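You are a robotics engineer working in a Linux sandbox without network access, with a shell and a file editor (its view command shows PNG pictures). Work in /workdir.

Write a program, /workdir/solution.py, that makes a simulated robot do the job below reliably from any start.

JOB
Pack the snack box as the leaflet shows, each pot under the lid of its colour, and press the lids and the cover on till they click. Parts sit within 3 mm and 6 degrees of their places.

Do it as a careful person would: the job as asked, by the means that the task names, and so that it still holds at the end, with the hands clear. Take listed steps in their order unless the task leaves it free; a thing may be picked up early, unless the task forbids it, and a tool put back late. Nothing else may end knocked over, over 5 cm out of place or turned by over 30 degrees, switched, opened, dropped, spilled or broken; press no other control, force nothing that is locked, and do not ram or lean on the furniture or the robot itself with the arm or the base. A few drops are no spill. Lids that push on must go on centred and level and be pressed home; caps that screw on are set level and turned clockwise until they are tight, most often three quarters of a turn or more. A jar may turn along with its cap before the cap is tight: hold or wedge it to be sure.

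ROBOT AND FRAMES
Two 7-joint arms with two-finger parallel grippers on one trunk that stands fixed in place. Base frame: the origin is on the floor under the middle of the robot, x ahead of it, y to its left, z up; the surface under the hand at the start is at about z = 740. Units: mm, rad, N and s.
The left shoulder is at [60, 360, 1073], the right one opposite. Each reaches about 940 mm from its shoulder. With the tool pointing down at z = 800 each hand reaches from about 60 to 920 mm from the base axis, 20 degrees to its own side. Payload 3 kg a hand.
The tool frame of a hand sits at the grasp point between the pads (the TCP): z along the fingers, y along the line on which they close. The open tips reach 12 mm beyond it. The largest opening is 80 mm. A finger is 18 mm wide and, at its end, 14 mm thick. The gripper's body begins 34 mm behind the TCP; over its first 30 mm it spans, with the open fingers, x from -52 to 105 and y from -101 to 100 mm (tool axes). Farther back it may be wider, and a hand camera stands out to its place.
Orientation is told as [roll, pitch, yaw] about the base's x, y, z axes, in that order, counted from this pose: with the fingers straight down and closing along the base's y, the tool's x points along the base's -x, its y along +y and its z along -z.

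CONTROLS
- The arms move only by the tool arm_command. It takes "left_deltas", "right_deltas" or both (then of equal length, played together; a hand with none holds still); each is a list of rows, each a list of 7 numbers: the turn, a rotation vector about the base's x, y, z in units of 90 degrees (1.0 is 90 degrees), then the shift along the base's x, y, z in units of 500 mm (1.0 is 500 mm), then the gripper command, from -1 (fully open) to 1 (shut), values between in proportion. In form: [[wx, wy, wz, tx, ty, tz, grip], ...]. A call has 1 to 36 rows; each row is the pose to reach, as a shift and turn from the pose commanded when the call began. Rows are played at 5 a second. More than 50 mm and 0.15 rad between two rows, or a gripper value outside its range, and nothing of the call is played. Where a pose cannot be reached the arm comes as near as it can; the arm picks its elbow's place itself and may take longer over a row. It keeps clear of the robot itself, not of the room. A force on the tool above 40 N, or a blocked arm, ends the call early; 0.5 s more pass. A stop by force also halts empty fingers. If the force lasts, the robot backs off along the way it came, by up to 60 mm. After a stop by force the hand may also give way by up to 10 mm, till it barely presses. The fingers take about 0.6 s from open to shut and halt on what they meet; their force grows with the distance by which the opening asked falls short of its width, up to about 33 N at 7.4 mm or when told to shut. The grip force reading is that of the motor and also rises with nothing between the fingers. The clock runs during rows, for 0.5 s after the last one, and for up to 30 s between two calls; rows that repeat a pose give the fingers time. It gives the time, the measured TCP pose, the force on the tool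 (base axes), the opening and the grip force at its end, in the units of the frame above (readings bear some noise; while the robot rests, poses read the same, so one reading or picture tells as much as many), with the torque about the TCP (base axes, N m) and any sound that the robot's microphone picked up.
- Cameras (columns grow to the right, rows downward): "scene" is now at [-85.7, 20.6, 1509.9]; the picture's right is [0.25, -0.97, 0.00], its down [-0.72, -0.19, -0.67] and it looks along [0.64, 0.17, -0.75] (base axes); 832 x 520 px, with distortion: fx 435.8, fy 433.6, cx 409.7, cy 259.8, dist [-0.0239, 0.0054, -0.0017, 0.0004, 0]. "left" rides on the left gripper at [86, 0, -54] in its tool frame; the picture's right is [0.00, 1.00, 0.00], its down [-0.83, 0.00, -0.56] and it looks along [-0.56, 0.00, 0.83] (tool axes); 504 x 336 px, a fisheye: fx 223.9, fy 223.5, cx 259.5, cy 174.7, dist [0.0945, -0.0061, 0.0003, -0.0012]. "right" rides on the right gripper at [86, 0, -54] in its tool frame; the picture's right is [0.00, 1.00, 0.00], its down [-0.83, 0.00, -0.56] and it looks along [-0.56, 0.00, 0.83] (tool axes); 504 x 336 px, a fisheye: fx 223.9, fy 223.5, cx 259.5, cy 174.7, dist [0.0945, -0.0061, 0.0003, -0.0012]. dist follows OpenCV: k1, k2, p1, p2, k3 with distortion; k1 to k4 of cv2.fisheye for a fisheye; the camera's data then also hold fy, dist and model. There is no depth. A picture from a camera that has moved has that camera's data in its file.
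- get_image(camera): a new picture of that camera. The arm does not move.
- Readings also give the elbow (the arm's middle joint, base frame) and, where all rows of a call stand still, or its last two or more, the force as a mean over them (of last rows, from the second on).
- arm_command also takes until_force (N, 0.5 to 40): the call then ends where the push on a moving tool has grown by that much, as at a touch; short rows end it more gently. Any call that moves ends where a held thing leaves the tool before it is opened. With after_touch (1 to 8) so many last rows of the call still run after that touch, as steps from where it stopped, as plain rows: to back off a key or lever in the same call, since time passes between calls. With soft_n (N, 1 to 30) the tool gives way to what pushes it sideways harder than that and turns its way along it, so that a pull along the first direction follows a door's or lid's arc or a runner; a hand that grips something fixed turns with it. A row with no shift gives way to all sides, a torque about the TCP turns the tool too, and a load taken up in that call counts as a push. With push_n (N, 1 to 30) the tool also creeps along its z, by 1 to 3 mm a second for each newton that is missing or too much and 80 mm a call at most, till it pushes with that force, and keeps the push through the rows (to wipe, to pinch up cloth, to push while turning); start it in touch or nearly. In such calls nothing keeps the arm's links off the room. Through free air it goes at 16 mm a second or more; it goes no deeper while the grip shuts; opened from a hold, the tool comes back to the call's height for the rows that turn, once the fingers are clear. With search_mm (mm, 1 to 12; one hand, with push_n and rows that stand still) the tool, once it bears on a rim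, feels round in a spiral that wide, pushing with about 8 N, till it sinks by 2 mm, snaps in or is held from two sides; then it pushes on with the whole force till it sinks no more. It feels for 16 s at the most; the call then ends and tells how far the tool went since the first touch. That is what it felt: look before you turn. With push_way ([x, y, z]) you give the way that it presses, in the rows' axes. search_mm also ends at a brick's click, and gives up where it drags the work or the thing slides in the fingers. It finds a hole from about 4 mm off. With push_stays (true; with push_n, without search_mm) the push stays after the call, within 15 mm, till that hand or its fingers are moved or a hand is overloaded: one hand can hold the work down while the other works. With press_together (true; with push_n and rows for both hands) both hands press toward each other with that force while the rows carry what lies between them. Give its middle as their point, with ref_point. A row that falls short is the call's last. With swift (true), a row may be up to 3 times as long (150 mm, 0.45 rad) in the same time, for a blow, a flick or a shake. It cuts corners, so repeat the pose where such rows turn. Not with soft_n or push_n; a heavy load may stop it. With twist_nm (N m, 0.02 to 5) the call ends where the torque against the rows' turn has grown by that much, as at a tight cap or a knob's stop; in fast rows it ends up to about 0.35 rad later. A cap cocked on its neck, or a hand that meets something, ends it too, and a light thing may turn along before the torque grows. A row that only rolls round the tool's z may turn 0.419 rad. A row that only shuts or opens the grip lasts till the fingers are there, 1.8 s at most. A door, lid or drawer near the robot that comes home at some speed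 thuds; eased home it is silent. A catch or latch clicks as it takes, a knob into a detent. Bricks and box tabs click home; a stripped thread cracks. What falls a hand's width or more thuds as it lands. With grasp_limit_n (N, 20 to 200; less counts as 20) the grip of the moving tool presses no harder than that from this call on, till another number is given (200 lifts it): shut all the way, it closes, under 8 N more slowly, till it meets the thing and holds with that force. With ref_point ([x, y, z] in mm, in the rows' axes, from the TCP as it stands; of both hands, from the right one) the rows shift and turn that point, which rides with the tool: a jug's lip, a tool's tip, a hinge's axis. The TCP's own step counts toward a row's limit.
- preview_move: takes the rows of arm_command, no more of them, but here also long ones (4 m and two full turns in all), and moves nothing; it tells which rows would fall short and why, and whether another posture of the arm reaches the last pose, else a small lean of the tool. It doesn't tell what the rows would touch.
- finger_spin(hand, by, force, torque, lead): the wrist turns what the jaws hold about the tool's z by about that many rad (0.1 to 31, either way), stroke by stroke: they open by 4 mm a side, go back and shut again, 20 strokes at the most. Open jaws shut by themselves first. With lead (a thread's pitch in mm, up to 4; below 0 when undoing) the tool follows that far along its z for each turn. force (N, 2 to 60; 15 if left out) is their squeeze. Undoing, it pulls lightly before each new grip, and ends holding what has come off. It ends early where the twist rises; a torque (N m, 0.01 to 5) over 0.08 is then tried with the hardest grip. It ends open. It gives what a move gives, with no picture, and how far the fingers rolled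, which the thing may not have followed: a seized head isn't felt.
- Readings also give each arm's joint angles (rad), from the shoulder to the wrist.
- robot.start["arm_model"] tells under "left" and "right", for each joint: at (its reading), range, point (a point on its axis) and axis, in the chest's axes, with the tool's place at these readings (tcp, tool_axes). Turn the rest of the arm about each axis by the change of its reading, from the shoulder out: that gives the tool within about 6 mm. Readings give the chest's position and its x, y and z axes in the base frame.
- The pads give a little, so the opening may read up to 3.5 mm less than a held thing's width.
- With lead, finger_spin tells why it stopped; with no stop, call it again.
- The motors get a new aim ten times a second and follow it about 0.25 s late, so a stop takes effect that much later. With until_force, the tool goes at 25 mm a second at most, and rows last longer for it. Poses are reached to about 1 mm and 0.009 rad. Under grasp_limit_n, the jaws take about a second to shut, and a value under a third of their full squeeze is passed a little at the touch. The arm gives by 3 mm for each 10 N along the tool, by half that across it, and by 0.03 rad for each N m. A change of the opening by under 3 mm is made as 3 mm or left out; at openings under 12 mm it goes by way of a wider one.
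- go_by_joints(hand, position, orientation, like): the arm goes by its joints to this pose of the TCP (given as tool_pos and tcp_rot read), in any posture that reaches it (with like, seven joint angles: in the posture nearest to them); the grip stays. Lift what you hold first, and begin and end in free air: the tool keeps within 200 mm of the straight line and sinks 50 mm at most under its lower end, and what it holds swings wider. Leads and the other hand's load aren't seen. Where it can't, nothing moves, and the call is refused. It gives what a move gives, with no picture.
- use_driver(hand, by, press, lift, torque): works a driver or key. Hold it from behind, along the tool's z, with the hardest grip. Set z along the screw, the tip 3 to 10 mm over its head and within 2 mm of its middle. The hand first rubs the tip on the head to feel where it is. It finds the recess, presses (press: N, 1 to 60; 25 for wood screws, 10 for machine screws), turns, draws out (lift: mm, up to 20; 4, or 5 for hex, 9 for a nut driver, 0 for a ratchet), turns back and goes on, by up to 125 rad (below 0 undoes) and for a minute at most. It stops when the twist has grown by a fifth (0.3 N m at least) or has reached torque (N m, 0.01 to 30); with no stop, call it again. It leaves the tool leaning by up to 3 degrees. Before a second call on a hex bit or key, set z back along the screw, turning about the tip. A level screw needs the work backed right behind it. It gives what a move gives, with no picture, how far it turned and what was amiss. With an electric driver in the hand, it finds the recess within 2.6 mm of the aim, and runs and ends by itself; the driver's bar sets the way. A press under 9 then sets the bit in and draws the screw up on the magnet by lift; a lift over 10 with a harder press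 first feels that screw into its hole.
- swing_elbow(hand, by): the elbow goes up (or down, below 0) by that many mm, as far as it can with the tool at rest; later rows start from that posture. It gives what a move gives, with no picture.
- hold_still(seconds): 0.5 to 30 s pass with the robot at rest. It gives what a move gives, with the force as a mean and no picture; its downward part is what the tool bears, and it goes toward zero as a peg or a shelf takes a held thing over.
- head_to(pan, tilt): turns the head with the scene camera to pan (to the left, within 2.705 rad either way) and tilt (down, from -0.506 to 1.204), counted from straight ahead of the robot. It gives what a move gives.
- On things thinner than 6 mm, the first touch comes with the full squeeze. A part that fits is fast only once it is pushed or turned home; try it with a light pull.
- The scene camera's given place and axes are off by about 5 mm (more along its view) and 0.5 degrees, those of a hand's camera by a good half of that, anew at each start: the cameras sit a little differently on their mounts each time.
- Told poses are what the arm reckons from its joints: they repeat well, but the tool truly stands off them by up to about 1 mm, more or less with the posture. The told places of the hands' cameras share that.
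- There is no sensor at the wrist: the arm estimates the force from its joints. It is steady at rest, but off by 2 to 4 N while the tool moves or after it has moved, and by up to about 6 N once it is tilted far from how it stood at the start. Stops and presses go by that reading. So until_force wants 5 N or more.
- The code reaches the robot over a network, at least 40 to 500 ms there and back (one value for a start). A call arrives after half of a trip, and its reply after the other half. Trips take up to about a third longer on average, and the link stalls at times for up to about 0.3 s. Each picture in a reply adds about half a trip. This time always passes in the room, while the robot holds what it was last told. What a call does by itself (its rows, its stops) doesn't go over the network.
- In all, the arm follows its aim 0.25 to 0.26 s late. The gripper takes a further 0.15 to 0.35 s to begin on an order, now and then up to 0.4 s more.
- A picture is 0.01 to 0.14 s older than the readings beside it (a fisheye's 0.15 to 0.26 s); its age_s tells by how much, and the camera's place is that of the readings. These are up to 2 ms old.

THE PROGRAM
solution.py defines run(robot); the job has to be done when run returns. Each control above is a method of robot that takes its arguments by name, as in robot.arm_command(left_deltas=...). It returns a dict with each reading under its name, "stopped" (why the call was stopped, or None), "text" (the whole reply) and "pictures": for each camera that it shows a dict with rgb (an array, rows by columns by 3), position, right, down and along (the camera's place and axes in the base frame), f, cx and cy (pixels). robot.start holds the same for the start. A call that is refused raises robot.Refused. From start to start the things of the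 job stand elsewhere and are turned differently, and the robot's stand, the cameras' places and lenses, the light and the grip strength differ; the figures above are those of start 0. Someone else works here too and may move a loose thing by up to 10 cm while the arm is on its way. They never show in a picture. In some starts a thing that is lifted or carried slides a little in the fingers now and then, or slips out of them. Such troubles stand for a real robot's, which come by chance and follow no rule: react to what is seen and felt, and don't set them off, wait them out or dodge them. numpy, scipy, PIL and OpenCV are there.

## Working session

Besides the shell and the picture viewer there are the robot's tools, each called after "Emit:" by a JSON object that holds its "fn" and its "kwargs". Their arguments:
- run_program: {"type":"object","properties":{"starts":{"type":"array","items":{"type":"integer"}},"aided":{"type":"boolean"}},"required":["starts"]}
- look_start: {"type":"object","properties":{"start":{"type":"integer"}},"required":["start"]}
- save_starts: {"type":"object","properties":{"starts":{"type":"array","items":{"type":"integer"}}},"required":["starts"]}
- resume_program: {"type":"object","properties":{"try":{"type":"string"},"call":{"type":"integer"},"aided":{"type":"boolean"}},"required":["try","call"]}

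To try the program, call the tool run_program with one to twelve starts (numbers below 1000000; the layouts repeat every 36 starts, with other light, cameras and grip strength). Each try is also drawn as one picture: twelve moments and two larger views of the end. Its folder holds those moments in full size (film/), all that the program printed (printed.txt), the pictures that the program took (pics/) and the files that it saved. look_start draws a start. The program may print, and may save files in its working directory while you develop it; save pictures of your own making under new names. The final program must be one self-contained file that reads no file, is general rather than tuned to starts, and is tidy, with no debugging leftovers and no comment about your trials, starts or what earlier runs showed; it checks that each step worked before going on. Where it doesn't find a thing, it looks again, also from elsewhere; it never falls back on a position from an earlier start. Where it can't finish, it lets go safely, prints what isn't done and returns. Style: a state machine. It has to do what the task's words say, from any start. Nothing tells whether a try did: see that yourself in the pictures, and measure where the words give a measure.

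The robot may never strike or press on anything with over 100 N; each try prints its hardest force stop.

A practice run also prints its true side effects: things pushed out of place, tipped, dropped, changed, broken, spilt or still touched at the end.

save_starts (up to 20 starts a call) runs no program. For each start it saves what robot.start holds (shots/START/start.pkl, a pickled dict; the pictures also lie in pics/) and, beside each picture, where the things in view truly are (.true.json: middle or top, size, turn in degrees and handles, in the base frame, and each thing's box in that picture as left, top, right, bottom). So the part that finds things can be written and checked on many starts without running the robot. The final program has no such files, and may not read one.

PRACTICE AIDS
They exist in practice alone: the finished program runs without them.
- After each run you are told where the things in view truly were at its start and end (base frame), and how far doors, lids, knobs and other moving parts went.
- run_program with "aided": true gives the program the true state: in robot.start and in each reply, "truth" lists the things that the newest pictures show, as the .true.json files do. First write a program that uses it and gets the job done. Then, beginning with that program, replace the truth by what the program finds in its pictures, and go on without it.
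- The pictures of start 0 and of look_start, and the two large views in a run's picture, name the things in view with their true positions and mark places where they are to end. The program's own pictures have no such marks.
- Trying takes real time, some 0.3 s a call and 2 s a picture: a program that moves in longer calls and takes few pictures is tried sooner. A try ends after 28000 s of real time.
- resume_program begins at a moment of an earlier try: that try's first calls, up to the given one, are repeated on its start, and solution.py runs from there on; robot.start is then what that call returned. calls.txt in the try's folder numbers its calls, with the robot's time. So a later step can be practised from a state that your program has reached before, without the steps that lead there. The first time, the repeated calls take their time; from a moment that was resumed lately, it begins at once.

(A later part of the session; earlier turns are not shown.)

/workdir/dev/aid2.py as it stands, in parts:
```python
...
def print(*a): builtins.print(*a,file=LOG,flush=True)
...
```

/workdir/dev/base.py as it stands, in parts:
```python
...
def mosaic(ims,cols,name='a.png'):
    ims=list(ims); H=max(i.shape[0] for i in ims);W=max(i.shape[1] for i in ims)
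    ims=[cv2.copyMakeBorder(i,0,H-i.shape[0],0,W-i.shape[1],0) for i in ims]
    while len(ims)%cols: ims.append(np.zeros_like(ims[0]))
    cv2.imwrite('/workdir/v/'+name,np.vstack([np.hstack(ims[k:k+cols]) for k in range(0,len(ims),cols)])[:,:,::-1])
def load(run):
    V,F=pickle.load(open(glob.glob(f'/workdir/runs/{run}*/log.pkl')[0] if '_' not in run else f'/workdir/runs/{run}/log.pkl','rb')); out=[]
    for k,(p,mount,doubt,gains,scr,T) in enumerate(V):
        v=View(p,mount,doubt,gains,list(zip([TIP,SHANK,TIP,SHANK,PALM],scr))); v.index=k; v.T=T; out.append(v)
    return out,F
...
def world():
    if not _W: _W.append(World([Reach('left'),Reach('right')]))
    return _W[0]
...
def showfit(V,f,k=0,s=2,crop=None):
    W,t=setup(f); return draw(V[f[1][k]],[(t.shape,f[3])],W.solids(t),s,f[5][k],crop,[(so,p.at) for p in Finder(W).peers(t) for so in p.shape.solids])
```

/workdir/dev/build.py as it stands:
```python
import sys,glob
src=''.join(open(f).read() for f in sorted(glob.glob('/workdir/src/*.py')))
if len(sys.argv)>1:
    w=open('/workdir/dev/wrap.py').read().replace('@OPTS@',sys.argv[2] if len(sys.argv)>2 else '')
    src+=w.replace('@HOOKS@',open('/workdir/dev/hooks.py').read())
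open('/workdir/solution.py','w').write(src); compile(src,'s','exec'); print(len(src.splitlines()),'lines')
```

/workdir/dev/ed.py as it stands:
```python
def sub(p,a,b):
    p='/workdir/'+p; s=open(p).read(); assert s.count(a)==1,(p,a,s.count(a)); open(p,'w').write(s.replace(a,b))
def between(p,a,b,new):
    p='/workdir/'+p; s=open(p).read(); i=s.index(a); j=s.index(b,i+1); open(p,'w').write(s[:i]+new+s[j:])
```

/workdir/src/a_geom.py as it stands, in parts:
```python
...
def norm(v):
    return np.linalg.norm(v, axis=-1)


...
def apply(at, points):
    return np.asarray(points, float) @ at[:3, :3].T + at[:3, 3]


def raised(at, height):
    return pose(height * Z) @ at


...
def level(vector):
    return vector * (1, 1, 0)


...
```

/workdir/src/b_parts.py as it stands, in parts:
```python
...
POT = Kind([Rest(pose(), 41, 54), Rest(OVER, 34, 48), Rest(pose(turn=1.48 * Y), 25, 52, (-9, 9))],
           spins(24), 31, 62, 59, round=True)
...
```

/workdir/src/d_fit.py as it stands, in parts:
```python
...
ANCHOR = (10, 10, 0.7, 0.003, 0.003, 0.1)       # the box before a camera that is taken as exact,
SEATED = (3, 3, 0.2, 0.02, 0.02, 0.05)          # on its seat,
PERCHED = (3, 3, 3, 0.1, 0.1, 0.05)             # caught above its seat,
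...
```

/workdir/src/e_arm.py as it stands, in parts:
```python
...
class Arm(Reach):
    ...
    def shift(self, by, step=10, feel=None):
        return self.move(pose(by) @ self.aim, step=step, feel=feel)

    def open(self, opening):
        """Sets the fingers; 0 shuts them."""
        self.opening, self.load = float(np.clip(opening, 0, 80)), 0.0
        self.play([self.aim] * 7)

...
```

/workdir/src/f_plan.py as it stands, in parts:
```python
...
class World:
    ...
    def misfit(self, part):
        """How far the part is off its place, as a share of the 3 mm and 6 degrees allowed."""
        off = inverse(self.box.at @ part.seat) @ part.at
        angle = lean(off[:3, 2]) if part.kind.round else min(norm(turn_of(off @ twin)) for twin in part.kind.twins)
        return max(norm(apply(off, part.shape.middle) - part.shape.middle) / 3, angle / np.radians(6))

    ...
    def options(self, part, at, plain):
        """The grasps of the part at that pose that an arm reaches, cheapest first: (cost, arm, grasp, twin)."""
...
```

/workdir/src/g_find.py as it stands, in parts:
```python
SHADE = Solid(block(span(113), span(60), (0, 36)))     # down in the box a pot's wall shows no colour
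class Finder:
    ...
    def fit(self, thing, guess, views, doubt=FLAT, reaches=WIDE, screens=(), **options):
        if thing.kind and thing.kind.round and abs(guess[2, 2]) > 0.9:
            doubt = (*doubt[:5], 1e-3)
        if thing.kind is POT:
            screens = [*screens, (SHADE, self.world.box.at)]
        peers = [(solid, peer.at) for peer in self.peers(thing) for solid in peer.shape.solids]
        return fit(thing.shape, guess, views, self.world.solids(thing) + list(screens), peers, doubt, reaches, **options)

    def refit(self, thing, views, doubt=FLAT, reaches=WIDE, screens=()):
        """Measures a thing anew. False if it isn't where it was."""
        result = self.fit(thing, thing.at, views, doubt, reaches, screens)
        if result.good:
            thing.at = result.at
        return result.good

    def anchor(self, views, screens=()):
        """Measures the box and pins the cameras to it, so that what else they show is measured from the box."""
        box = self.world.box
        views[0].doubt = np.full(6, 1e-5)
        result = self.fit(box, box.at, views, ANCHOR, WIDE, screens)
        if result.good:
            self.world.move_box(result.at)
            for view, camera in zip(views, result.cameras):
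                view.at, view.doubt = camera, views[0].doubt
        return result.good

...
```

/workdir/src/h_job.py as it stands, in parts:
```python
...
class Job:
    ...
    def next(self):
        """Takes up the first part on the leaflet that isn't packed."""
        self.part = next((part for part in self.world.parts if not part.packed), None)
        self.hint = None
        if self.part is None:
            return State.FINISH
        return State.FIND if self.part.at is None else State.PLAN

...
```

```bash
cd /workdir && python3 - <<'E'
exec(open('/workdir/dev/ed.py').read())
G='src/g_find.py'; D='src/d_fit.py'; P='src/f_plan.py'
sub(G,'''        if thing.kind is POT:
            screens = [*screens, (SHADE, self.world.box.at)]
''','''            box = self.world.box
            if norm((guess - box.at @ thing.seat)[:3, 3]) < 15:
                screens, options["vivid"] = [*screens, (SHADE, box.at)], True
''')
sub(D,'SEATED = (3, 3, 0.2, 0.02, 0.02, 0.05)  ','SEATED = (3, 3, 1, 0.02, 0.02, 0.05)    ')
sub(P,'''        return max(norm(apply(off, part.shape.middle) - part.shape.middle) / 3, angle / np.radians(6))''','''        shift = apply(off, part.shape.middle) - part.shape.middle
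        return max(norm(level(shift)) / 3, (abs(shift[2]) - 1) / 3, angle / np.radians(6))''')
sub(G,'''        if result.good:
            part.at = result.at
        return result.good

    def score''','''        if result.good:
            rise = (result.at - guess)[2, 3]
            part.at = raised(result.at, -rise * (abs(rise) < 2.5))
        return result.good

    def score''')
sub(P,'''(abs(shift[2]) - 1) / 3, angle''','''abs(shift[2]) / 3, angle''')
sub(P,'''        shift = apply(off, part.shape.middle) - part.shape.middle
        return max(norm(level(shift)) / 3, abs(shift[2]) / 3, angle / np.radians(6))''','''        return max(norm(apply(off, part.shape.middle) - part.shape.middle) / 3, angle / np.radians(6))''')
E
python3 dev/build.py dev; cd dev; python3 plan36.py
```

```text
1830 lines
0 7s spoon: STAGE l c25 ln30 sk46 x-48 sl11 rm6 ->436 | red pot: STAGE r c9 ln0 sk0 x-0 sl137 rm11 ->98 | green pot: STAGE r c11 ln15 sk0 x-0 sl24 rm11 ->154 | yellow pot: STAGE l c11 ln15 sk0 x0 sl27 rm11 ->184 | green lid: STAGE r c10 ln0 sk0 x-0 sl28 rm11 ->204
1 1s spoon: PACK l c10 ln0 sk0 x8 sl3 rm7
2 1s 
3 2s yellow divider: PACK r c18 ln30 sk0 x50 sl2 rm2 | fork: STAGE l c22 ln41 sk26 x10 sl15 rm7 ->255
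4 1s fork: STAGE l c12 ln30 sk0 x-14 sl31 rm11 ->151
5 3s spoon: DRAG l c6 ln43 sk0 x2 sl9 rm13 | red lid: STAGE r c9 ln0 sk0 x-0 sl116 rm11 ->139
6 1s 
7 3s red lid: STAGE r c11 ln15 sk0 x0 sl32 rm11 ->115 | green lid: STAGE r c11 ln15 sk0 x-0 sl36 rm11 ->69
8 2s spoon: STAGE l c13 ln30 sk0 x-26 sl21 rm11 ->209 | green lid: STAGE r c11 ln15 sk0 x-0 sl30 rm11 ->87 | purple lid: DRAG r c3 ln43 sk0 x5 sl24 rm15
9 2s spoon: STAGE l c24 ln41 sk46 x-22 sl15 rm7 ->167
10 3s spoon: STAGE l c16 ln30 sk26 x-18 sl64 rm6 ->314 | red lid: STAGE r c8 ln0 sk0 x0 sl318 rm11 ->37
11 2s fork: STAGE l c13 ln15 sk0 x-47 sl108 rm8 ->105
12 2s yellow lid: STAGE r c13 ln30 sk0 x-1 sl26 rm4 ->170
13 2s yellow divider: PACK l c15 ln8 sk8 x-34 sl19 rm4 | spoon: STAGE l c20 ln41 sk26 x-19 sl11 rm9 ->299
14 1s 
15 1s fork: STAGE l c10 ln0 sk0 x-16 sl183 rm5 ->18
16 1s 
17 1s ice pack: STAGE l c13 ln30 sk0 x-22 sl21 rm11 ->211 | fork: STAGE l c15 ln30 sk0 x10 sl23 rm10 ->174 | red lid: STAGE r c12 ln30 sk0 x-1 sl22 rm11 ->190
18 2s red lid: STAGE r c9 ln0 sk0 x0 sl118 rm11 ->38 | green lid: STAGE l c11 ln15 sk0 x-0 sl38 rm11 ->72 | yellow lid: STAGE r c10 ln0 sk0 x-0 sl41 rm11 ->132
19 1s 
20 2s red lid: STAGE r c11 ln15 sk0 x1 sl28 rm11 ->152
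21 2s yellow divider: PACK l c17 ln11 sk11 x16 sl7 rm3 | red pot: STAGE r c11 ln15 sk0 x0 sl23 rm11 ->184 | yellow pot: STAGE r c17 ln41 sk0 x1 sl8 rm9 ->219
22 1s 
23 1s fork: STAGE l c12 ln30 sk0 x-18 sl23 rm11 ->193
24 1s spoon: STAGE l c12 ln30 sk0 x-18 sl33 rm11 ->244 | red lid: STAGE r c12 ln15 sk0 x1 sl19 rm11 ->172
25 1s ice pack: STAGE l c12 ln15 sk0 x21 sl24 rm11 ->185
26 2s spoon: PACK l c10 ln0 sk0 x-46 sl1 rm11 | red pot: STAGE r c11 ln15 sk0 x1 sl35 rm11 ->148
27 1s green lid: DRAG r c3 ln43 sk0 x-10 sl23 rm11
28 1s ice pack: STAGE l c16 ln30 sk0 x-44 sl13 rm11 ->238
29 3s spoon: STAGE l c16 ln30 sk26 x-18 sl91 rm9 ->332
30 2s green lid: STAGE l c11 ln15 sk0 x0 sl39 rm7 ->94 | yellow lid: STAGE r c11 ln15 sk0 x-1 sl48 rm11 ->101
31 2s yellow lid: STAGE r c10 ln0 sk0 x-0 sl97 rm11 ->69
32 1s 
33 1s spoon: STAGE l c16 ln30 sk0 x-48 sl12 rm11 ->191
34 2s yellow divider: PACK l c10 ln8 sk8 x16 sl25 rm4 | fork: STAGE l c22 ln41 sk46 x-14 sl17 rm7 ->199
35 2s 
```

Emit:
{"fn": "run_program", "kwargs": {"starts": [0,3,5,8,21,13], "aided": true}}

```text
start 0: the program ran to its end; ended at 182 s after 89 calls; force stops 0; side effects: none; picture: runs/021_start0/film.png
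truly, at the start (base frame, mm): teal snack box middle [617.0, 211.0, 757.0], turned -94.0 degrees; white divider middle [751.0, 222.0, 759.0], turned -84.0 degrees; yellow divider middle [795.0, 227.0, 759.0], turned -84.0 degrees; ice pack middle [808.0, 382.0, 763.0], turned 19.0 degrees; green toddler spoon middle [904.0, 605.0, 746.0], turned -136.0 degrees; orange toddler fork middle [800.0, 585.0, 746.0], turned -173.0 degrees; red snack pot middle [705.0, -218.0, 762.0], turned 54.0 degrees; green snack pot middle [832.0, -81.0, 762.0], turned 99.0 degrees; yellow snack pot middle [824.0, 77.0, 762.0], turned 81.0 degrees; purple snack pot middle [474.0, 62.0, 762.0], turned -39.0 degrees; red pot lid middle [478.0, 153.0, 745.0], turned -178.0 degrees; green pot lid middle [818.0, -249.0, 745.0], turned -178.0 degrees; yellow pot lid middle [704.0, -32.0, 745.0], turned -115.0 degrees; purple pot lid middle [510.0, -201.0, 745.0], turned -136.0 degrees; snack box cover middle [593.0, 460.0, 776.0], turned -172.0 degrees; small drainer middle [773.0, 224.0, 746.0], turned -84.0 degrees
truly, at the end (base frame, mm): teal snack box middle [618.0, 213.0, 757.0], turned -93.0 degrees; white divider middle [621.0, 261.0, 759.0], turned -93.0 degrees; yellow divider middle [713.0, 250.0, 742.0], turned -100.0 degrees; ice pack middle [808.0, 382.0, 763.0], turned 19.0 degrees; green toddler spoon middle [904.0, 605.0, 746.0], turned -136.0 degrees; orange toddler fork middle [800.0, 585.0, 746.0], turned -173.0 degrees; red snack pot middle [705.0, -218.0, 762.0], turned 54.0 degrees; green snack pot middle [832.0, -81.0, 762.0], turned 99.0 degrees; yellow snack pot middle [824.0, 77.0, 762.0], turned 81.0 degrees; purple snack pot middle [474.0, 62.0, 762.0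], turned -39.0 degrees; red pot lid middle [478.0, 153.0, 745.0], turned -178.0 degrees; green pot lid middle [818.0, -249.0, 745.0], turned -178.0 degrees; yellow pot lid middle [704.0, -32.0, 745.0], turned -115.0 degrees; purple pot lid middle [510.0, -201.0, 745.0], turned -136.0 degrees; snack box cover middle [593.0, 460.0, 776.0], turned -172.0 degrees
Giving up: the yellow divider can't be put in its place
Not done: yellow divider, ice pack, spoon, fork, red pot, green pot, yellow pot, purple pot, red lid, green lid, yellow lid, purple lid, cover

start 3: the program ran to its end; ended at 2333 s after 731 calls; force stops 0; side effects: none; picture: runs/021_start3/film.png
truly, at the start (base frame, mm): teal snack box middle [589.0, 126.0, 757.0], turned 25.0 degrees; white divider middle [798.0, 63.0, 759.0], turned -107.0 degrees; yellow divider middle [840.0, 50.0, 759.0], turned -107.0 degrees; ice pack middle [810.0, 287.0, 763.0], turned -40.0 degrees; green toddler spoon middle [798.0, 454.0, 746.0], turned 148.0 degrees; orange toddler fork middle [929.0, 386.0, 746.0], turned 143.0 degrees; red snack pot middle [491.0, -48.0, 762.0], turned 77.0 degrees; green snack pot middle [433.0, -183.0, 762.0], turned 145.0 degrees; yellow snack pot middle [559.0, -340.0, 762.0], turned 100.0 degrees; purple snack pot middle [595.0, -140.0, 762.0], turned 23.0 degrees; red pot lid middle [714.0, -163.0, 745.0], turned -179.0 degrees; green pot lid middle [719.0, -43.0, 745.0], turned -107.0 degrees; yellow pot lid middle [754.0, -310.0, 745.0], turned -152.0 degrees; purple pot lid middle [596.0, -441.0, 745.0], turned -172.0 degrees; snack box cover middle [589.0, 383.0, 776.0], turned -90.0 degrees
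truly, at the end (base frame, mm): teal snack box middle [593.0, 138.0, 757.0], turned 24.0 degrees; white divider middle [549.0, 118.0, 759.0], turned -156.0 degrees; yellow divider middle [572.0, -38.0, 755.0], turned -135.0 degrees; ice pack middle [810.0, 287.0, 763.0], turned -40.0 degrees; green toddler spoon middle [798.0, 454.0, 746.0], turned 148.0 degrees; orange toddler fork middle [929.0, 386.0, 746.0], turned 143.0 degrees; red snack pot middle [491.0, -48.0, 762.0], turned 77.0 degrees; green snack pot middle [433.0, -183.0, 762.0], turned 145.0 degrees; yellow snack pot middle [559.0, -340.0, 762.0], turned 100.0 degrees; purple snack pot middle [595.0, -140.0, 762.0], turned 23.0 degrees; red pot lid middle [714.0, -163.0, 745.0], turned -179.0 degrees; green pot lid middle [719.0, -43.0, 745.0], turned -107.0 degrees; yellow pot lid middle [754.0, -310.0, 745.0], turned -152.0 degrees; purple pot lid middle [596.0, -441.0, 745.0], turned -172.0 degrees; snack box cover middle [589.0, 383.0, 776.0], turned -90.0 degrees
Giving up: the yellow divider can't be put in its place
Not done: yellow divider, ice pack, spoon, fork, red pot, green pot, yellow pot, purple pot, red lid, green lid, yellow lid, purple lid, cover

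start 5: the program ran to its end; ended at 1059 s after 513 calls; force stops 0; side effects: none; picture: runs/021_start5/film.png
truly, at the start (base frame, mm): teal snack box middle [600.0, 140.0, 757.0], turned -93.0 degrees; white divider middle [732.0, 160.0, 759.0], turned -84.0 degrees; yellow divider middle [775.0, 165.0, 759.0], turned -84.0 degrees; ice pack middle [710.0, 317.0, 763.0], turned -105.0 degrees; green toddler spoon middle [937.0, 443.0, 746.0], turned -8.0 degrees; orange toddler fork middle [806.0, 409.0, 746.0], turned 96.0 degrees; red snack pot middle [467.0, -86.0, 762.0], turned 81.0 degrees; green snack pot middle [613.0, -220.0, 762.0], turned -112.0 degrees; yellow snack pot middle [564.0, -38.0, 762.0], turned 110.0 degrees; purple snack pot middle [478.0, 39.0, 762.0], turned 77.0 degrees; red pot lid middle [728.0, -252.0, 745.0], turned -62.0 degrees; green pot lid middle [652.0, -42.0, 745.0], turned 24.0 degrees; yellow pot lid middle [751.0, -110.0, 745.0], turned 115.0 degrees; purple pot lid middle [562.0, -328.0, 745.0], turned -38.0 degrees; snack box cover middle [476.0, 456.0, 776.0], turned -125.0 degrees; small drainer middle [753.0, 162.0, 746.0], turned -84.0 degrees
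truly, at the end (base frame, mm): teal snack box middle [599.0, 142.0, 757.0], turned -92.0 degrees; white divider middle [601.0, 190.0, 759.0], turned -92.0 degrees; yellow divider middle [602.0, 190.0, 759.0], turned -2.0 degrees; ice pack middle [598.0, 111.0, 767.0], turned -92.0 degrees; green toddler spoon middle [597.0, 78.0, 774.0], turned -92.0 degrees; orange toddler fork middle [595.0, 46.0, 774.0], turned -92.0 degrees; red snack pot middle [634.0, 223.0, 766.0], turned 138.0 degrees; green snack pot middle [631.0, 157.0, 766.0], turned -84.0 degrees; yellow snack pot middle [571.0, 223.0, 766.0], turned 148.0 degrees; purple snack pot middle [567.0, 158.0, 766.0], turned 127.0 degrees; red pot lid middle [634.0, 223.0, 786.0], turned -19.0 degrees; green pot lid middle [631.0, 157.0, 786.0], turned -175.0 degrees; yellow pot lid middle [571.0, 223.0, 786.0], turned -172.0 degrees; purple pot lid middle [567.0, 158.0, 786.0], turned 156.0 degrees; snack box cover middle [599.0, 142.0, 795.0], turned 88.0 degrees
Giving up: the cover can't be found
Not done: cover

start 8: the program ran to its end; ended at 940 s after 454 calls; force stops 0; side effects: none; picture: runs/021_start8/film.png
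truly, at the start (base frame, mm): teal snack box middle [500.0, 28.0, 757.0], turned -4.0 degrees; white divider middle [725.0, 76.0, 759.0], turned -86.0 degrees; yellow divider middle [769.0, 79.0, 759.0], turned -86.0 degrees; ice pack middle [697.0, 214.0, 763.0], turned -20.0 degrees; green toddler spoon middle [924.0, 348.0, 746.0], turned -119.0 degrees; orange toddler fork middle [704.0, 458.0, 746.0], turned -35.0 degrees; red snack pot middle [601.0, 187.0, 762.0], turned -88.0 degrees; green snack pot middle [723.0, -246.0, 762.0], turned 69.0 degrees; yellow snack pot middle [512.0, -123.0, 762.0], turned 78.0 degrees; purple snack pot middle [708.0, -97.0, 762.0], turned 144.0 degrees; red pot lid middle [619.0, -305.0, 745.0], turned 171.0 degrees; green pot lid middle [802.0, -42.0, 745.0], turned -16.0 degrees; yellow pot lid middle [534.0, -247.0, 745.0], turned -34.0 degrees; purple pot lid middle [930.0, -339.0, 745.0], turned 65.0 degrees; snack box cover middle [490.0, 333.0, 776.0], turned 174.0 degrees; small drainer middle [747.0, 77.0, 746.0], turned -86.0 degrees
truly, at the end (base frame, mm): teal snack box middle [505.0, 27.0, 757.0], turned -4.0 degrees; white divider middle [455.0, 31.0, 759.0], turned -4.0 degrees; yellow divider middle [455.0, 31.0, 759.0], turned -94.0 degrees; ice pack middle [535.0, 24.0, 767.0], turned -4.0 degrees; green toddler spoon middle [569.0, 23.0, 774.0], turned -4.0 degrees; orange toddler fork middle [601.0, 22.0, 774.0], turned -4.0 degrees; red snack pot middle [425.0, 63.0, 766.0], turned -63.0 degrees; green snack pot middle [489.0, 60.0, 766.0], turned 155.0 degrees; yellow snack pot middle [421.0, 3.0, 766.0], turned 74.0 degrees; purple snack pot middle [486.0, -4.0, 766.0], turned 129.0 degrees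; red pot lid middle [425.0, 63.0, 786.0], turned -103.0 degrees; green pot lid middle [489.0, 60.0, 786.0], turned 54.0 degrees; yellow pot lid middle [421.0, 3.0, 786.0], turned 36.0 degrees; purple pot lid middle [486.0, -4.0, 786.0], turned -118.0 degrees; snack box cover middle [490.0, 333.0, 776.0], turned 174.0 degrees
Giving up: the purple lid can't be found
Not done: purple lid, cover

start 21: the program ran to its end; ended at 1094 s after 517 calls; force stops 0; side effects: none; picture: runs/021_start21/film.png
truly, at the start (base frame, mm): teal snack box middle [652.0, 0.0, 757.0], turned -89.0 degrees; white divider middle [782.0, 62.0, 759.0], turned -106.0 degrees; yellow divider middle [824.0, 50.0, 759.0], turned -106.0 degrees; ice pack middle [481.0, 72.0, 763.0], turned -16.0 degrees; green toddler spoon middle [740.0, 429.0, 746.0], turned -8.0 degrees; orange toddler fork middle [802.0, 236.0, 746.0], turned -157.0 degrees; red snack pot middle [824.0, -60.0, 762.0], turned -72.0 degrees; green snack pot middle [611.0, -272.0, 762.0], turned -92.0 degrees; yellow snack pot middle [934.0, -222.0, 762.0], turned -96.0 degrees; purple snack pot middle [427.0, -63.0, 762.0], turned -109.0 degrees; red pot lid middle [718.0, -410.0, 745.0], turned 19.0 degrees; green pot lid middle [783.0, -150.0, 745.0], turned -100.0 degrees; yellow pot lid middle [520.0, -58.0, 745.0], turned -73.0 degrees; purple pot lid middle [529.0, -406.0, 745.0], turned 78.0 degrees; snack box cover middle [605.0, 292.0, 776.0], turned 75.0 degrees; small drainer middle [803.0, 56.0, 746.0], turned -106.0 degrees
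truly, at the end (base frame, mm): teal snack box middle [652.0, -1.0, 757.0], turned -89.0 degrees; white divider middle [651.0, 48.0, 759.0], turned -89.0 degrees; yellow divider middle [651.0, 48.0, 759.0], turned 1.0 degrees; ice pack middle [654.0, -32.0, 767.0], turned 92.0 degrees; green toddler spoon middle [652.0, -65.0, 774.0], turned -89.0 degrees; orange toddler fork middle [656.0, -97.0, 774.0], turned -89.0 degrees; red snack pot middle [680.0, 81.0, 766.0], turned -53.0 degrees; green snack pot middle [682.0, 16.0, 766.0], turned -81.0 degrees; yellow snack pot middle [620.0, 82.0, 766.0], turned -122.0 degrees; purple snack pot middle [620.0, 16.0, 766.0], turned 102.0 degrees; red pot lid middle [680.0, 81.0, 786.0], turned 14.0 degrees; green pot lid middle [682.0, 16.0, 786.0], turned 141.0 degrees; yellow pot lid middle [620.0, 82.0, 786.0], turned -100.0 degrees; purple pot lid middle [620.0, 16.0, 786.0], turned 170.0 degrees; snack box cover middle [652.0, -1.0, 795.0], turned 91.0 degrees
Giving up: the cover can't be found
Not done: cover

start 13: the program ran to its end; ended at 979 s after 439 calls; force stops 0; side effects: none; picture: runs/021_start13/film.png
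truly, at the start (base frame, mm): teal snack box middle [649.0, 12.0, 757.0], turned -87.0 degrees; white divider middle [779.0, 50.0, 759.0], turned -77.0 degrees; yellow divider middle [822.0, 60.0, 759.0], turned -77.0 degrees; ice pack middle [633.0, 223.0, 763.0], turned -105.0 degrees; green toddler spoon middle [901.0, 325.0, 746.0], turned -14.0 degrees; orange toddler fork middle [816.0, 300.0, 746.0], turned 179.0 degrees; red snack pot middle [516.0, 110.0, 762.0], turned 166.0 degrees; green snack pot middle [567.0, -220.0, 762.0], turned 130.0 degrees; yellow snack pot middle [515.0, -93.0, 762.0], turned 99.0 degrees; purple snack pot middle [803.0, -104.0, 762.0], turned 55.0 degrees; red pot lid middle [702.0, -231.0, 745.0], turned -159.0 degrees; green pot lid middle [417.0, -225.0, 745.0], turned -13.0 degrees; yellow pot lid middle [834.0, -344.0, 745.0], turned 162.0 degrees; purple pot lid middle [563.0, -421.0, 745.0], turned 68.0 degrees; snack box cover middle [645.0, 418.0, 776.0], turned 114.0 degrees; small drainer middle [801.0, 55.0, 746.0], turned -77.0 degrees
truly, at the end (base frame, mm): teal snack box middle [647.0, 12.0, 757.0], turned -87.0 degrees; white divider middle [645.0, 61.0, 759.0], turned -87.0 degrees; yellow divider middle [645.0, 61.0, 759.0], turned 3.0 degrees; ice pack middle [650.0, -19.0, 767.0], turned -86.0 degrees; green toddler spoon middle [649.0, -52.0, 774.0], turned -87.0 degrees; orange toddler fork middle [655.0, -84.0, 774.0], turned -87.0 degrees; red snack pot middle [673.0, 97.0, 766.0], turned 169.0 degrees; green snack pot middle [677.0, 29.0, 766.0], turned 148.0 degrees; yellow snack pot middle [613.0, 94.0, 766.0], turned 73.0 degrees; purple snack pot middle [615.0, 26.0, 766.0], turned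 -48.0 degrees; red pot lid middle [673.0, 97.0, 786.0], turned -171.0 degrees; green pot lid middle [677.0, 29.0, 786.0], turned -30.0 degrees; yellow pot lid middle [613.0, 94.0, 786.0], turned 167.0 degrees; purple pot lid middle [615.0, 26.0, 786.0], turned 162.0 degrees; snack box cover middle [647.0, 12.0, 795.0], turned 93.0 degrees
Giving up: the cover can't be found
Not done: cover
```

```bash
cd /workdir && python3 dev/sum.py 021 | cut -c1-700
```

```text
021_start0 
  wd: sur PAl gra 1 ins 20 -0 -0 che [0.7 -0.5 -0.0][0.9 0.5 0.0] 
  yd: PAl gra 0 STOP#74(the held thing left the) rec fin loc1s+ loc1s+ fin real 174 cpu 13
021_start13 
  wd: sur PAl gra -0 ins 0 0 che [0.2 0.2 0.0][-0.0 0.6 0.0] 
  yd: PAllean8 gra 0 ins 13 -0 -0 che [0.6 0.1 0.0][0.6 0.0 0.0] 
  ip: PAl gra -0 ins 0 che [1.1 -0.2 0.0][2.4 -0.2 0.0] 
  spo: STllean41 gra 0 sta 0 PAl gra 0 ins 2 che [-1.6 -0.5 0.0][-1.4 -0.0 0.0] 
  for: PAl gra 0 ins 1 che [1.1 -0.2 0.0][2.0 -0.2 0.0] 
  rp: PAl gra 0 ins -0 che [2.3 -0.3 0.0][2.5 0.2 0.0] 
  gp: PAr gra 0 ins -0 che [0.3 -0.2 -0.0][0.6 -0.2 0.0] 
  yp: PAr gra 0 ins -0 che [-1.4 1.2 0.0][-0.7 0.3 0.0] 
  pp: PAr gra 0 ins 0 che [0.4 -0.1 -0.0][-0.7 -0.2 0.0] 
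  rl: PAr gra -0 ins 2 pre 2 snap@16.8 che [0.6 0.8 0.0][1.5 0.3 0.0] 
  gl: PAr gra 0 ins 1 pre 2 snap@17.4 che [1.3 -0.4 -0.0][-0.4 -0.1 0.0] 
  yl: PAr gra -0 fin loc0s+ PAr gra -0 ins 1 pre 2 snap@18.2 che [-1.5 0.9 0.0][-1.7 1.3 0.0] 
  pl: PAr gra -0 ins 2 pre 2 snap@16.7 che [0.5 -0.3 -0.0][0.3 -0.2 0.0] 
  cov: PAl ins INSPECT red lid False misfit 0.68 true [1.5 0.3 0.0] yaw 0 tilt 0 
  rl: PAllean1 gra -0 nud 1 che [-1.5 -0.4 -0.0][-1.5 -0.6 0.0] 
  cov: PAl ins PAl gra -0 ins 2 pre 3 snap@18.7 che fin loc0s- loc4s- loc4s- fin real 898 cpu 35
021_start21 
  wd: sur PAl gra -0 ins 1 1 che [0.1 -0.9 0.0][-0.0 -0.1 0.0] 
  yd: PAllean11 gra 0 ins 29 -1 -1 che [-0.6 -0.1 0.0][-0.2 -1.0 0.0] 
  ip: PAl gra -0 ins 22 1 che [0.4 0.8 -0.0][0.5 1.0 0.0] 
  spo: PAl gra 0 ins 2 che [-1.2 -0.2 0.0][-1.1 -1.0 0.0] 
  for: PAl gra 0 ins 0 che [1.0 -0.3 -0.0][1.3 -1.0 0.0] 
  rp: STrlean15 gra 0 sta -0 PAr gra -0 ins 1 che [-0.1 -0.6 0.0][0.5 -1.6 0.0] 
  gp: PAr gra -0 ins -0 che [0.3 0.9 -0.0][0.5 0.3 0.0] 
  yp: STrlean41 gra -0 sta STOP#198(the held thing left the) rec fin loc0s+ loc1s+ PAr gra -0 ins 2 che [-2.1 1.3 0.0][-0.5 0.4 0.0] 
  pp: PAr gra 0 ins 1 che [-0.2 -1.5 0.0][-0.6 -1.7 0.0] 
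  rl: PAr gra -0 ins 2 pre 1 snap@12.7 che [0.0 -1.1 0.0][1.5 -1.6 0.0] 
  gl: PAr gra -0 ins 2 pre 1 snap@13.9 che BAD [1.4 2.2 -0.0][0.6 2.3 0.0] PAl gra 0 nud -0 che BAD [0.3 -2.1 0.0][0.5 -2.7 0.0] PAllean1 gra 4 1 nud -0 che [0.2 -0.3 0.0][0.5 -0.7 0.0] 
  yl: PAr gra -0 STOP#344(the held thing left the) rec fin loc0s+ loc0s+ FEr fee 0 PAr gra -0 ins 3 pre 2 snap@13.9 che [-1.4 0.7 0.0][-0.5 0.4 0.0] 
  pl: PAr gra 0 ins 2 pre 2 snap@18.2 che [-0.9 -0.6 0.0][-1.6 -0.7 0.0] 
  cov: PAl ins PAl gra -0 STOP#432(the held thing left the) rec fin unw loc1s+ loc1s+ PAl gra 0 ins 2 pre 3 snap@19.1 che fin loc0s- loc3s- loc4s- fin real 990 cpu 40
021_start3 
  wd: sur PAllean4 gra 0 ins 21 0 0 che [0.5 -0.1 -0.0][0.2 -0.4 0.0] 
  yd: PArlean30 gra 0 ins 27 21 20 20 19 19 19 18 18 18 25 24 24 23 22 19 19 19 19 19 23 22 21 21 20 sta -5 PAl PAl PAl PAl gra 0 ins 29 23 23 23 23 29 29 29 23 23 29 29 29 29 29 29 29 23 22 23 22 23 23 23 23 sta 0 PAl gra 1 ins 23 23 13 13 13 29 22 12 12 12 29 22 22 22 22 29 29 29 29 29 27 12 12 12 12 sta 0 PAl gra 0 ins 29 23 23 23 23 29 29 29 29 23 28 28 23 23 23 29 23 23 23 23 29 23 23 23 23 sta -0 PAl gra 0 ins 28 23 23 23 23 28 22 22 22 22 29 23 23 23 22 28 22 22 22 22 29 22 22 22 22 sta -0 PAl gra -0 ins 29 23 23 23 23 29 23 23 23 23 29 23 23 23 23 29 22 23 23 23 29 23 22 22 22 sta -0 PAl gra 0 ins 29 23 23 23 23 29 29 29 28 29 29 23 23 23 23 29 23 22 23 23 28 23 23 23 22 sta 1 PAl gr
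021_start5 
  wd: sur PAl gra 0 ins 0 0 che [0.4 0.3 -0.0][0.9 0.5 0.0] 
  yd: PAl gra -0 ins 15 0 1 che [0.6 -0.4 -0.0][0.4 0.1 0.0] yaw 1 
  ip: PAl gra -0 ins 0 che [1.0 0.0 -0.0][0.6 -0.0 0.0] 
  spo: DRllean43 dra -2 fin loc0s+ STllean30 gra 0 sta 0 PAl gra -0 ins 0 che [0.8 -0.5 -0.0][0.3 -1.0 0.0] 
  for: PAl gra 0 ins -0 che [-1.1 0.5 0.0][-1.6 -0.1 0.0] 
  rp: PAl gra -0 ins -0 che [0.4 0.2 -0.0][-0.1 0.2 0.0] 
  gp: PAr gra 0 ins -0 che [1.6 0.7 -0.0][-0.1 0.5 0.0] 
  yp: PAl fin loc0s+ PAl gra -0 ins 1 che [2.5 1.0 -0.0][1.0 0.2 0.0] 
  pp: PAl gra 0 STOP#239(the held thing left the) rec fin loc1s+ loc1s+ PAl gra 0 ins 1 che [2.3 1.7 -0.0][1.1 0.5 0.0] 
  rl: STr gra -0 sta -0 PAl gra -0 ins 2 pre 1 snap@19.4 che [-0.1 0.5 -0.0][-0.1 0.2 0.0] 
  gl: PAr gra -0 ins 2 pre 2 snap@22.0 che BAD [1.8 1.0 -0.0][2.9 0.6 0.0] PAl gra -0 nud 0 che [-0.0 0.8 -0.0][-0.1 0.5 0.0] 
  yl: PAr gra 0 ins 5 pre 3 snap@15.7 che [-0.2 0.5 -0.0][2.0 0.2 0.0] 
  pl: PAr gra 0 ins 2 pre 3 snap@17.0 che [0.7 -1.5 0.0][1.2 -2.5 0.0] 
  cov: PAl ins PAl unw gra -0 STOP#432(the held thing left the) rec fin loc1s+ loc1s+ PAl gra 0 ins 2 pre 1 snap@17.9 che fin loc0s- loc3s- loc4s- fin real 964 cpu 40
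021_start8 
  wd: sur PAl gra -0 ins 0 0 che [-0.3 -0.4 0.0][-0.1 -0.4 0.0] 
  yd: PAl gra -0 ins 30 15 0 0 che [0.7 0.1 0.0][1.6 0.2 0.0] yaw -1 
  ip: PAl gra -0 ins 0 che [1.1 0.3 0.0][1.2 0.0 0.0] 
  spo: STllean30 gra -1 fin loc0s+ STllean30 gra -0 fin loc0s+ STllean30 gra -0 sta 0 PAl gra -0 ins 1 che [0.5 -0.5 0.0][-0.5 -1.2 0.0] yaw -1 
  for: PAl gra 0 ins 0 che [0.7 -0.9 -0.0][0.8 -1.2 0.0] 
  rp: PAl gra 0 ins 1 che [1.2 -0.9 -0.0][2.7 -0.5 0.0] 
  gp: PAr gra -0 ins 1 che [-0.7 0.8 0.0][-1.3 0.9 0.0] 
  yp: PAr gra -0 ins 1 che [0.8 1.2 0.0][-0.1 1.2 0.0] 
  pp: PAr gra 0 ins 0 che [1.2 -0.1 -0.0][0.1 0.8 0.0] 
  rl: PAr gra -0 ins 2 pre 3 snap@16.9 che BAD [3.1 -0.8 -0.0][2.7 -0.5 0.0] PAllean1 gra -0 nud 1 che [-0.3 -1.4 -0.0][0.7 -0.6 0.0] 
  gl: STrlean15 gra 0 sta -0 PAr gra 0 ins 2 pre 2 snap@16.8 che [-0.9 0.3 0.0][-1.3 0.9 0.0] 
  yl: PAr gra 0 ins 3 pre 3 snap@13.0 che [1.1 0.4 -0.0][-0.1 1.2 0.0] 
  pl: DRrlean43 dra -0 fin loc0s+ PAr gra -1 ins 2 pre 3 snap@19.0 che [0.2 -1.8 -0.0][-0.8 -1.2 0.0] 
  cov: PAl ins unw INSPECT purple lid False misfit 0.73 true [-0.8 -1.2 0.0] yaw 0 tilt 0 
  pl: PAr gra 7 7 fin loc0s- loc0s- loc0s- loc0s- loc0s- loc0s- fin real 877 cpu 27
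```

```bash
cd /workdir; grep -A8 "^CHECK cover" runs/021_start5/log.txt | cut -c1-150 | grep fit; grep -B2 -A3 "^INSERT cover" runs/021_start5/log.txt | cut -c1-150|grep fit; cd dev; python3 - <<'E'
exec(open('base.py').read())
ims=[]
for run in ('021_start5','021_start13'):
    V,F=load(run)
    f=next(f for f in F if f[0]=='cover' and len(f[1])==2 and f[1][0]>60 and not f[6])
    ims+=[showfit(V,f,k,1.2) for k in (0,1)]
mosaic(ims,2)
E
```

```text
   fit cover v[126, 127] s0.00 n0 moved [0.0 0.0 0.0] err [-1.4 -1.1 -0.4] yaw 0.1 tilt 0/0 
   fit cover v[126, 127] s0.00 n0 moved [0.0 0.0 0.0] err [-1.4 -1.1 -0.4] yaw 0.1 tilt 0/0 
   fit cover v[125] s0.97 n78 moved [0.1 0.1 0.0] err [-0.9 0.6 -0.5] yaw 0.2 tilt 0/0 
   fit cover v[125] s0.97 n80 moved [0.1 0.2 0.1] err [-0.9 0.7 -0.4] yaw 0.2 tilt 0/0 
   fit cover v[125] s0.99 n81 moved [0.1 1.6 1.2] err [-0.9 0.4 0.7] yaw 0.3 tilt 1/0 
```

View /workdir/v/a.png

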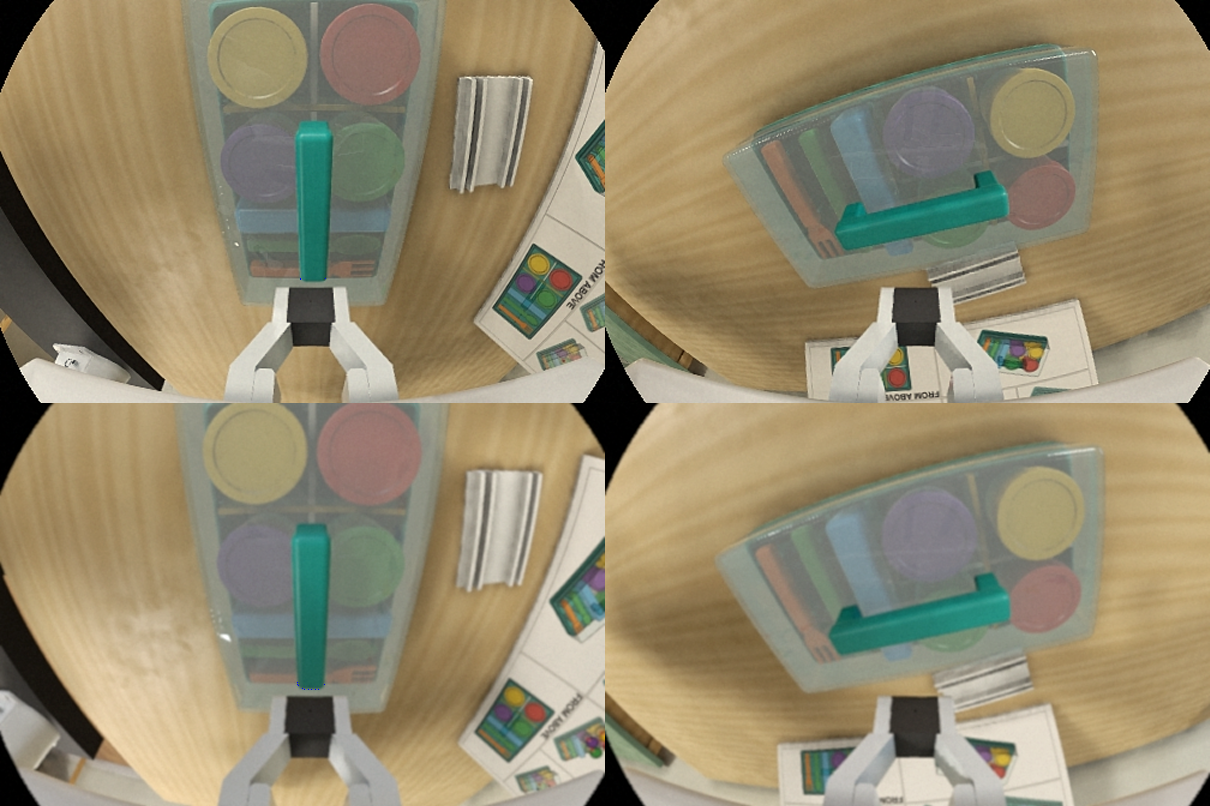

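```bash
cd /workdir; n=$(grep -n "^PLAN purple lid" runs/021_start8/log.txt | tail -1 | cut -d: -f1); sed -n "$n,$((n+14))p" runs/021_start8/log.txt | cut -c1-150; echo; grep -E "^(PLAN|INSERT|STAGE)|fit yellow|fit white|pick" runs/021_start3/log.txt | sed -n '12,60p' | cut -c1-110; cd dev; python3 - <<'E'
exec(open('base.py').read())
ims=[]
V,F=load('021_start3')
fs=[f for f in F if f[0]=='yellow divider' and not f[6] and f[3][2,3]>770]
done=[]
for f in fs:
    if f[1][0] not in done: done.append(f[1][0])
print(done[:14])
for k in (done[0],done[2],done[5],done[7]):
    f=next(f for f in fs if f[1][0]==k); ims.append(showfit(V,f,0,1.2))
mosaic(ims,2)
E
```

```text
PLAN purple lid left #406 t844
    #407 l 23 d [-114.8 474.8 125.2] -> [400.3 520.0 1000.5] F [0.8 0.6 2.0] w 61.0 J [-0.5 -0.4 0.1]  
  pick PACK right c5 lean0 slack244 open60 [0.0 0.0 14.0]
APPROACH purple lid right #407 t852
    #408 r 18 d [86.3 515.5 -145.9] -> [486.1 -4.6 854.0] F [-1.7 -0.2 -0.1] w 60.4 J [0.1 0.4 0.6]  
   fit purple lid v[113] s0.91 n113 moved [1.0 -0.4 0.1] err [1.1 -0.9 -0.8] tilt 0/0 
GRASP purple lid right #409 t856
    #410 r 3 d [1.0 -0.4 -9.9] -> [487.0 -4.7 844.0] F [-1.6 0.1 0.0] w 60.4 J [0.1 0.5 0.6]  
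    #411 r 12 d [0.0 -0.1 -50.0] -> [487.5 -5.4 801.6] F [-2.1 -0.8 1.6] w 60.4 J [0.1 0.6 0.5] STOP row 10 the force on the tool changed b 
  LOW 7.4
    #412 r 5 d [-0.4 0.4 -7.4] -> [487.4 -5.3 801.6] F [-3.0 -1.1 1.6] w 60.4 J [0.1 0.6 0.5] STOP row 2  the force on the tool changed b 
  LOW 7.4
    #413 r 9 d [0.0 0.0 60.0] -> [487.3 -5.3 861.5] F [-1.9 -0.3 -1.4] w 60.4 J [0.1 0.4 0.6]  
FIND purple lid right #413 t864
    #414 r 15 d [-53.9 38.3 91.9] -> [433.2 32.7 953.2] F [-0.7 -0.3 0.0] w 60.4 J [0.3 0.2 0.5]  

   fit white divider v[26, 27] s0.94 n223 moved [2.0 -0.5 2.1] err [-0.2 -0.1 2.2] yaw 0.4 tilt 0/0 
PLAN yellow divider left #65 t155
  pick PACK right c18 lean30 slack2 open26 [49.7 -0.0 26.0]
   fit yellow divider v[28] s0.88 n102 moved [0.5 3.1 -0.0] err [-0.7 3.7 0.1] yaw -0.4 tilt 0/0 
   fit yellow divider v[29] s0.76 n62 moved [3.3 6.1 0.0] err [2.5 9.7 0.1] yaw -1.4 tilt 0/0 
INSERT yellow divider right #75 t183
   fit yellow divider v[30] s0.57 n67 moved [0.4 -1.0 -0.7] err [-5.4 8.9 0.2] yaw 0.1 tilt 0/0 
   fit yellow divider v[30] s0.94 n63 moved [-0.5 0.9 -2.9] err [-6.2 10.8 -2.0] yaw 0.1 tilt 0/0 
   fit yellow divider v[30] s0.93 n65 moved [-0.6 1.3 -5.4] err [-6.6 11.7 -4.5] yaw 0.1 tilt 2/0 
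   fit yellow divider v[31] s1.00 n60 moved [-0.2 0.6 0.5] err [-8.5 14.2 -3.9] yaw 0.2 tilt 0/0 
   fit yellow divider v[31] s0.99 n61 moved [0.2 -0.3 0.0] err [-8.2 13.5 -4.3] yaw 0.2 tilt 1/0 
   fit yellow divider v[31] s0.99 n63 moved [0.3 -0.5 0.1] err [-8.1 13.2 -4.3] yaw 0.2 tilt 1/0 
   fit yellow divider v[32] s0.74 n58 moved [-0.4 1.0 0.8] err [-8.8 16.8 -4.7] yaw -0.0 tilt 0/1 
   fit yellow divider v[32] s0.74 n62 moved [0.3 -0.5 -0.0] err [-8.3 15.6 -5.6] yaw -0.0 tilt 2/1 
   fit yellow divider v[32] s0.58 n64 moved [0.3 -0.7 0.4] err [-8.2 15.4 -5.1] yaw -0.0 tilt 2/1 
   fit yellow divider v[33] s0.82 n59 moved [-0.3 0.8 0.5] err [-9.2 16.8 -5.2] yaw -0.4 tilt 0/2 
   fit yellow divider v[33] s0.90 n62 moved [-1.0 2.3 1.8] err [-9.7 17.9 -3.9] yaw -0.4 tilt 1/2 
   fit yellow divider v[33] s0.93 n61 moved [0.3 -0.5 0.9] err [-8.7 15.6 -4.8] yaw -0.4 tilt 1/2 
   fit yellow divider v[34] s0.99 n58 moved [-0.4 1.0 0.8] err [-8.9 16.2 -5.1] yaw 0.1 tilt 0/1 
   fit yellow divider v[34] s0.73 n62 moved [0.1 -0.3 0.1] err [-8.5 15.3 -5.7] yaw 0.1 tilt 1/1 
   fit yellow divider v[34] s0.99 n62 moved [0.3 -0.5 1.3] err [-8.3 14.8 -4.6] yaw 0.1 tilt 0/1 
STAGE yellow divider right #135 t393
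PLAN yellow divider right #139 t406
  pick PACK left c2 lean0 slack111 open26 [-16.0 0.0 26.5]
   fit yellow divider v[35] s0.77 n120 moved [9.4 9.3 0.0] err [22.4 22.3 0.0] yaw 0.0 tilt 0/0 
PLAN yellow divider left #142 t417
  pick PACK left c2 lean0 slack109 open26 [-16.0 0.0 26.5]
   fit yellow divider v[36] s0.70 n121 moved [6.9 6.9 0.0] err [29.3 29.2 0.0] yaw -0.1 tilt 0/0 
PLAN yellow divider left #144 t420
  pick PACK left c2 lean0 slack106 open26 [-16.0 0.0 26.5]
   fit yellow divider v[37] s0.65 n121 moved [6.1 5.7 0.0] err [35.4 35.0 0.0] yaw -0.1 tilt 0/0 
PLAN yellow divider left #146 t422
  pick PACK left c2 lean0 slack104 open26 [-16.0 0.0 26.5]
   fit yellow divider v[38] s0.62 n122 moved [1.4 1.4 0.0] err [36.7 36.3 0.0] yaw -0.0 tilt 0/0 
   fit yellow divider v[39] s0.54 n163 moved [1.6 1.7 0.0] err [38.3 38.1 0.0] yaw 0.1 tilt 0/0 
INSERT yellow divider left #155 t440
   fit yellow divider v[40] s0.16 n375 moved [-0.1 -1.0 0.1] err [-22.9 48.4 0.9] yaw -0.4 tilt 0/0 
   fit yellow divider v[40] s0.20 n367 moved [-0.8 0.5 -3.0] err [-23.5 49.9 -2.2] yaw -0.3 tilt 0/0 
   fit yellow divider v[40] s0.28 n369 moved [-1.2 1.1 -3.0] err [-24.0 50.6 -2.2] yaw -0.4 tilt 1/0 
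   fit yellow divider v[41] s0.25 n377 moved [-1.1 0.9 -0.1] err [-23.7 50.5 0.5] yaw 0.4 tilt 0/0 
   fit yellow divider v[41] s0.19 n380 moved [-0.1 -1.1 0.1] err [-22.7 48.6 0.7] yaw 0.4 tilt 0/0 
   fit yellow divider v[41] s0.03 n379 moved [-0.1 0.0 -0.3] err [-22.7 49.5 0.4] yaw 0.4 tilt 0/0 
   fit yellow divider v[42] s0.04 n372 moved [-0.3 -0.4 0.0] err [-22.3 48.7 -0.1] yaw -0.3 tilt 0/0 
   fit yellow divider v[42] s0.23 n377 moved [-0.8 0.4 -0.1] err [-22.7 49.1 -0.2] yaw -0.4 tilt 2/0 
   fit yellow divider v[42] s0.00 n364 moved [-0.1 -0.0 -0.1] err [-22.0 49.0 -0.2] yaw -0.3 tilt 0/0 
   fit yellow divider v[43] s0.03 n372 moved [-0.4 -0.2 -0.0] err [-22.7 48.8 0.5] yaw 0.4 tilt 0/0 
   fit yellow divider v[43] s0.29 n389 moved [-1.0 0.8 -0.3] err [-23.8 50.6 0.2] yaw 0.3 tilt 4/0 
   fit yellow divider v[43] s0.16 n365 moved [0.0 -0.2 1.4] err [-22.1 48.5 1.9] yaw 0.4 tilt 2/0 
   fit yellow divider v[44] s0.02 n372 moved [-0.4 -0.2 -0.0] err [-22.9 48.4 0.2] yaw -0.2 tilt 0/0 
[30, 31, 32, 33, 34, 40, 41, 42, 43, 44, 47, 48, 49, 50]
```

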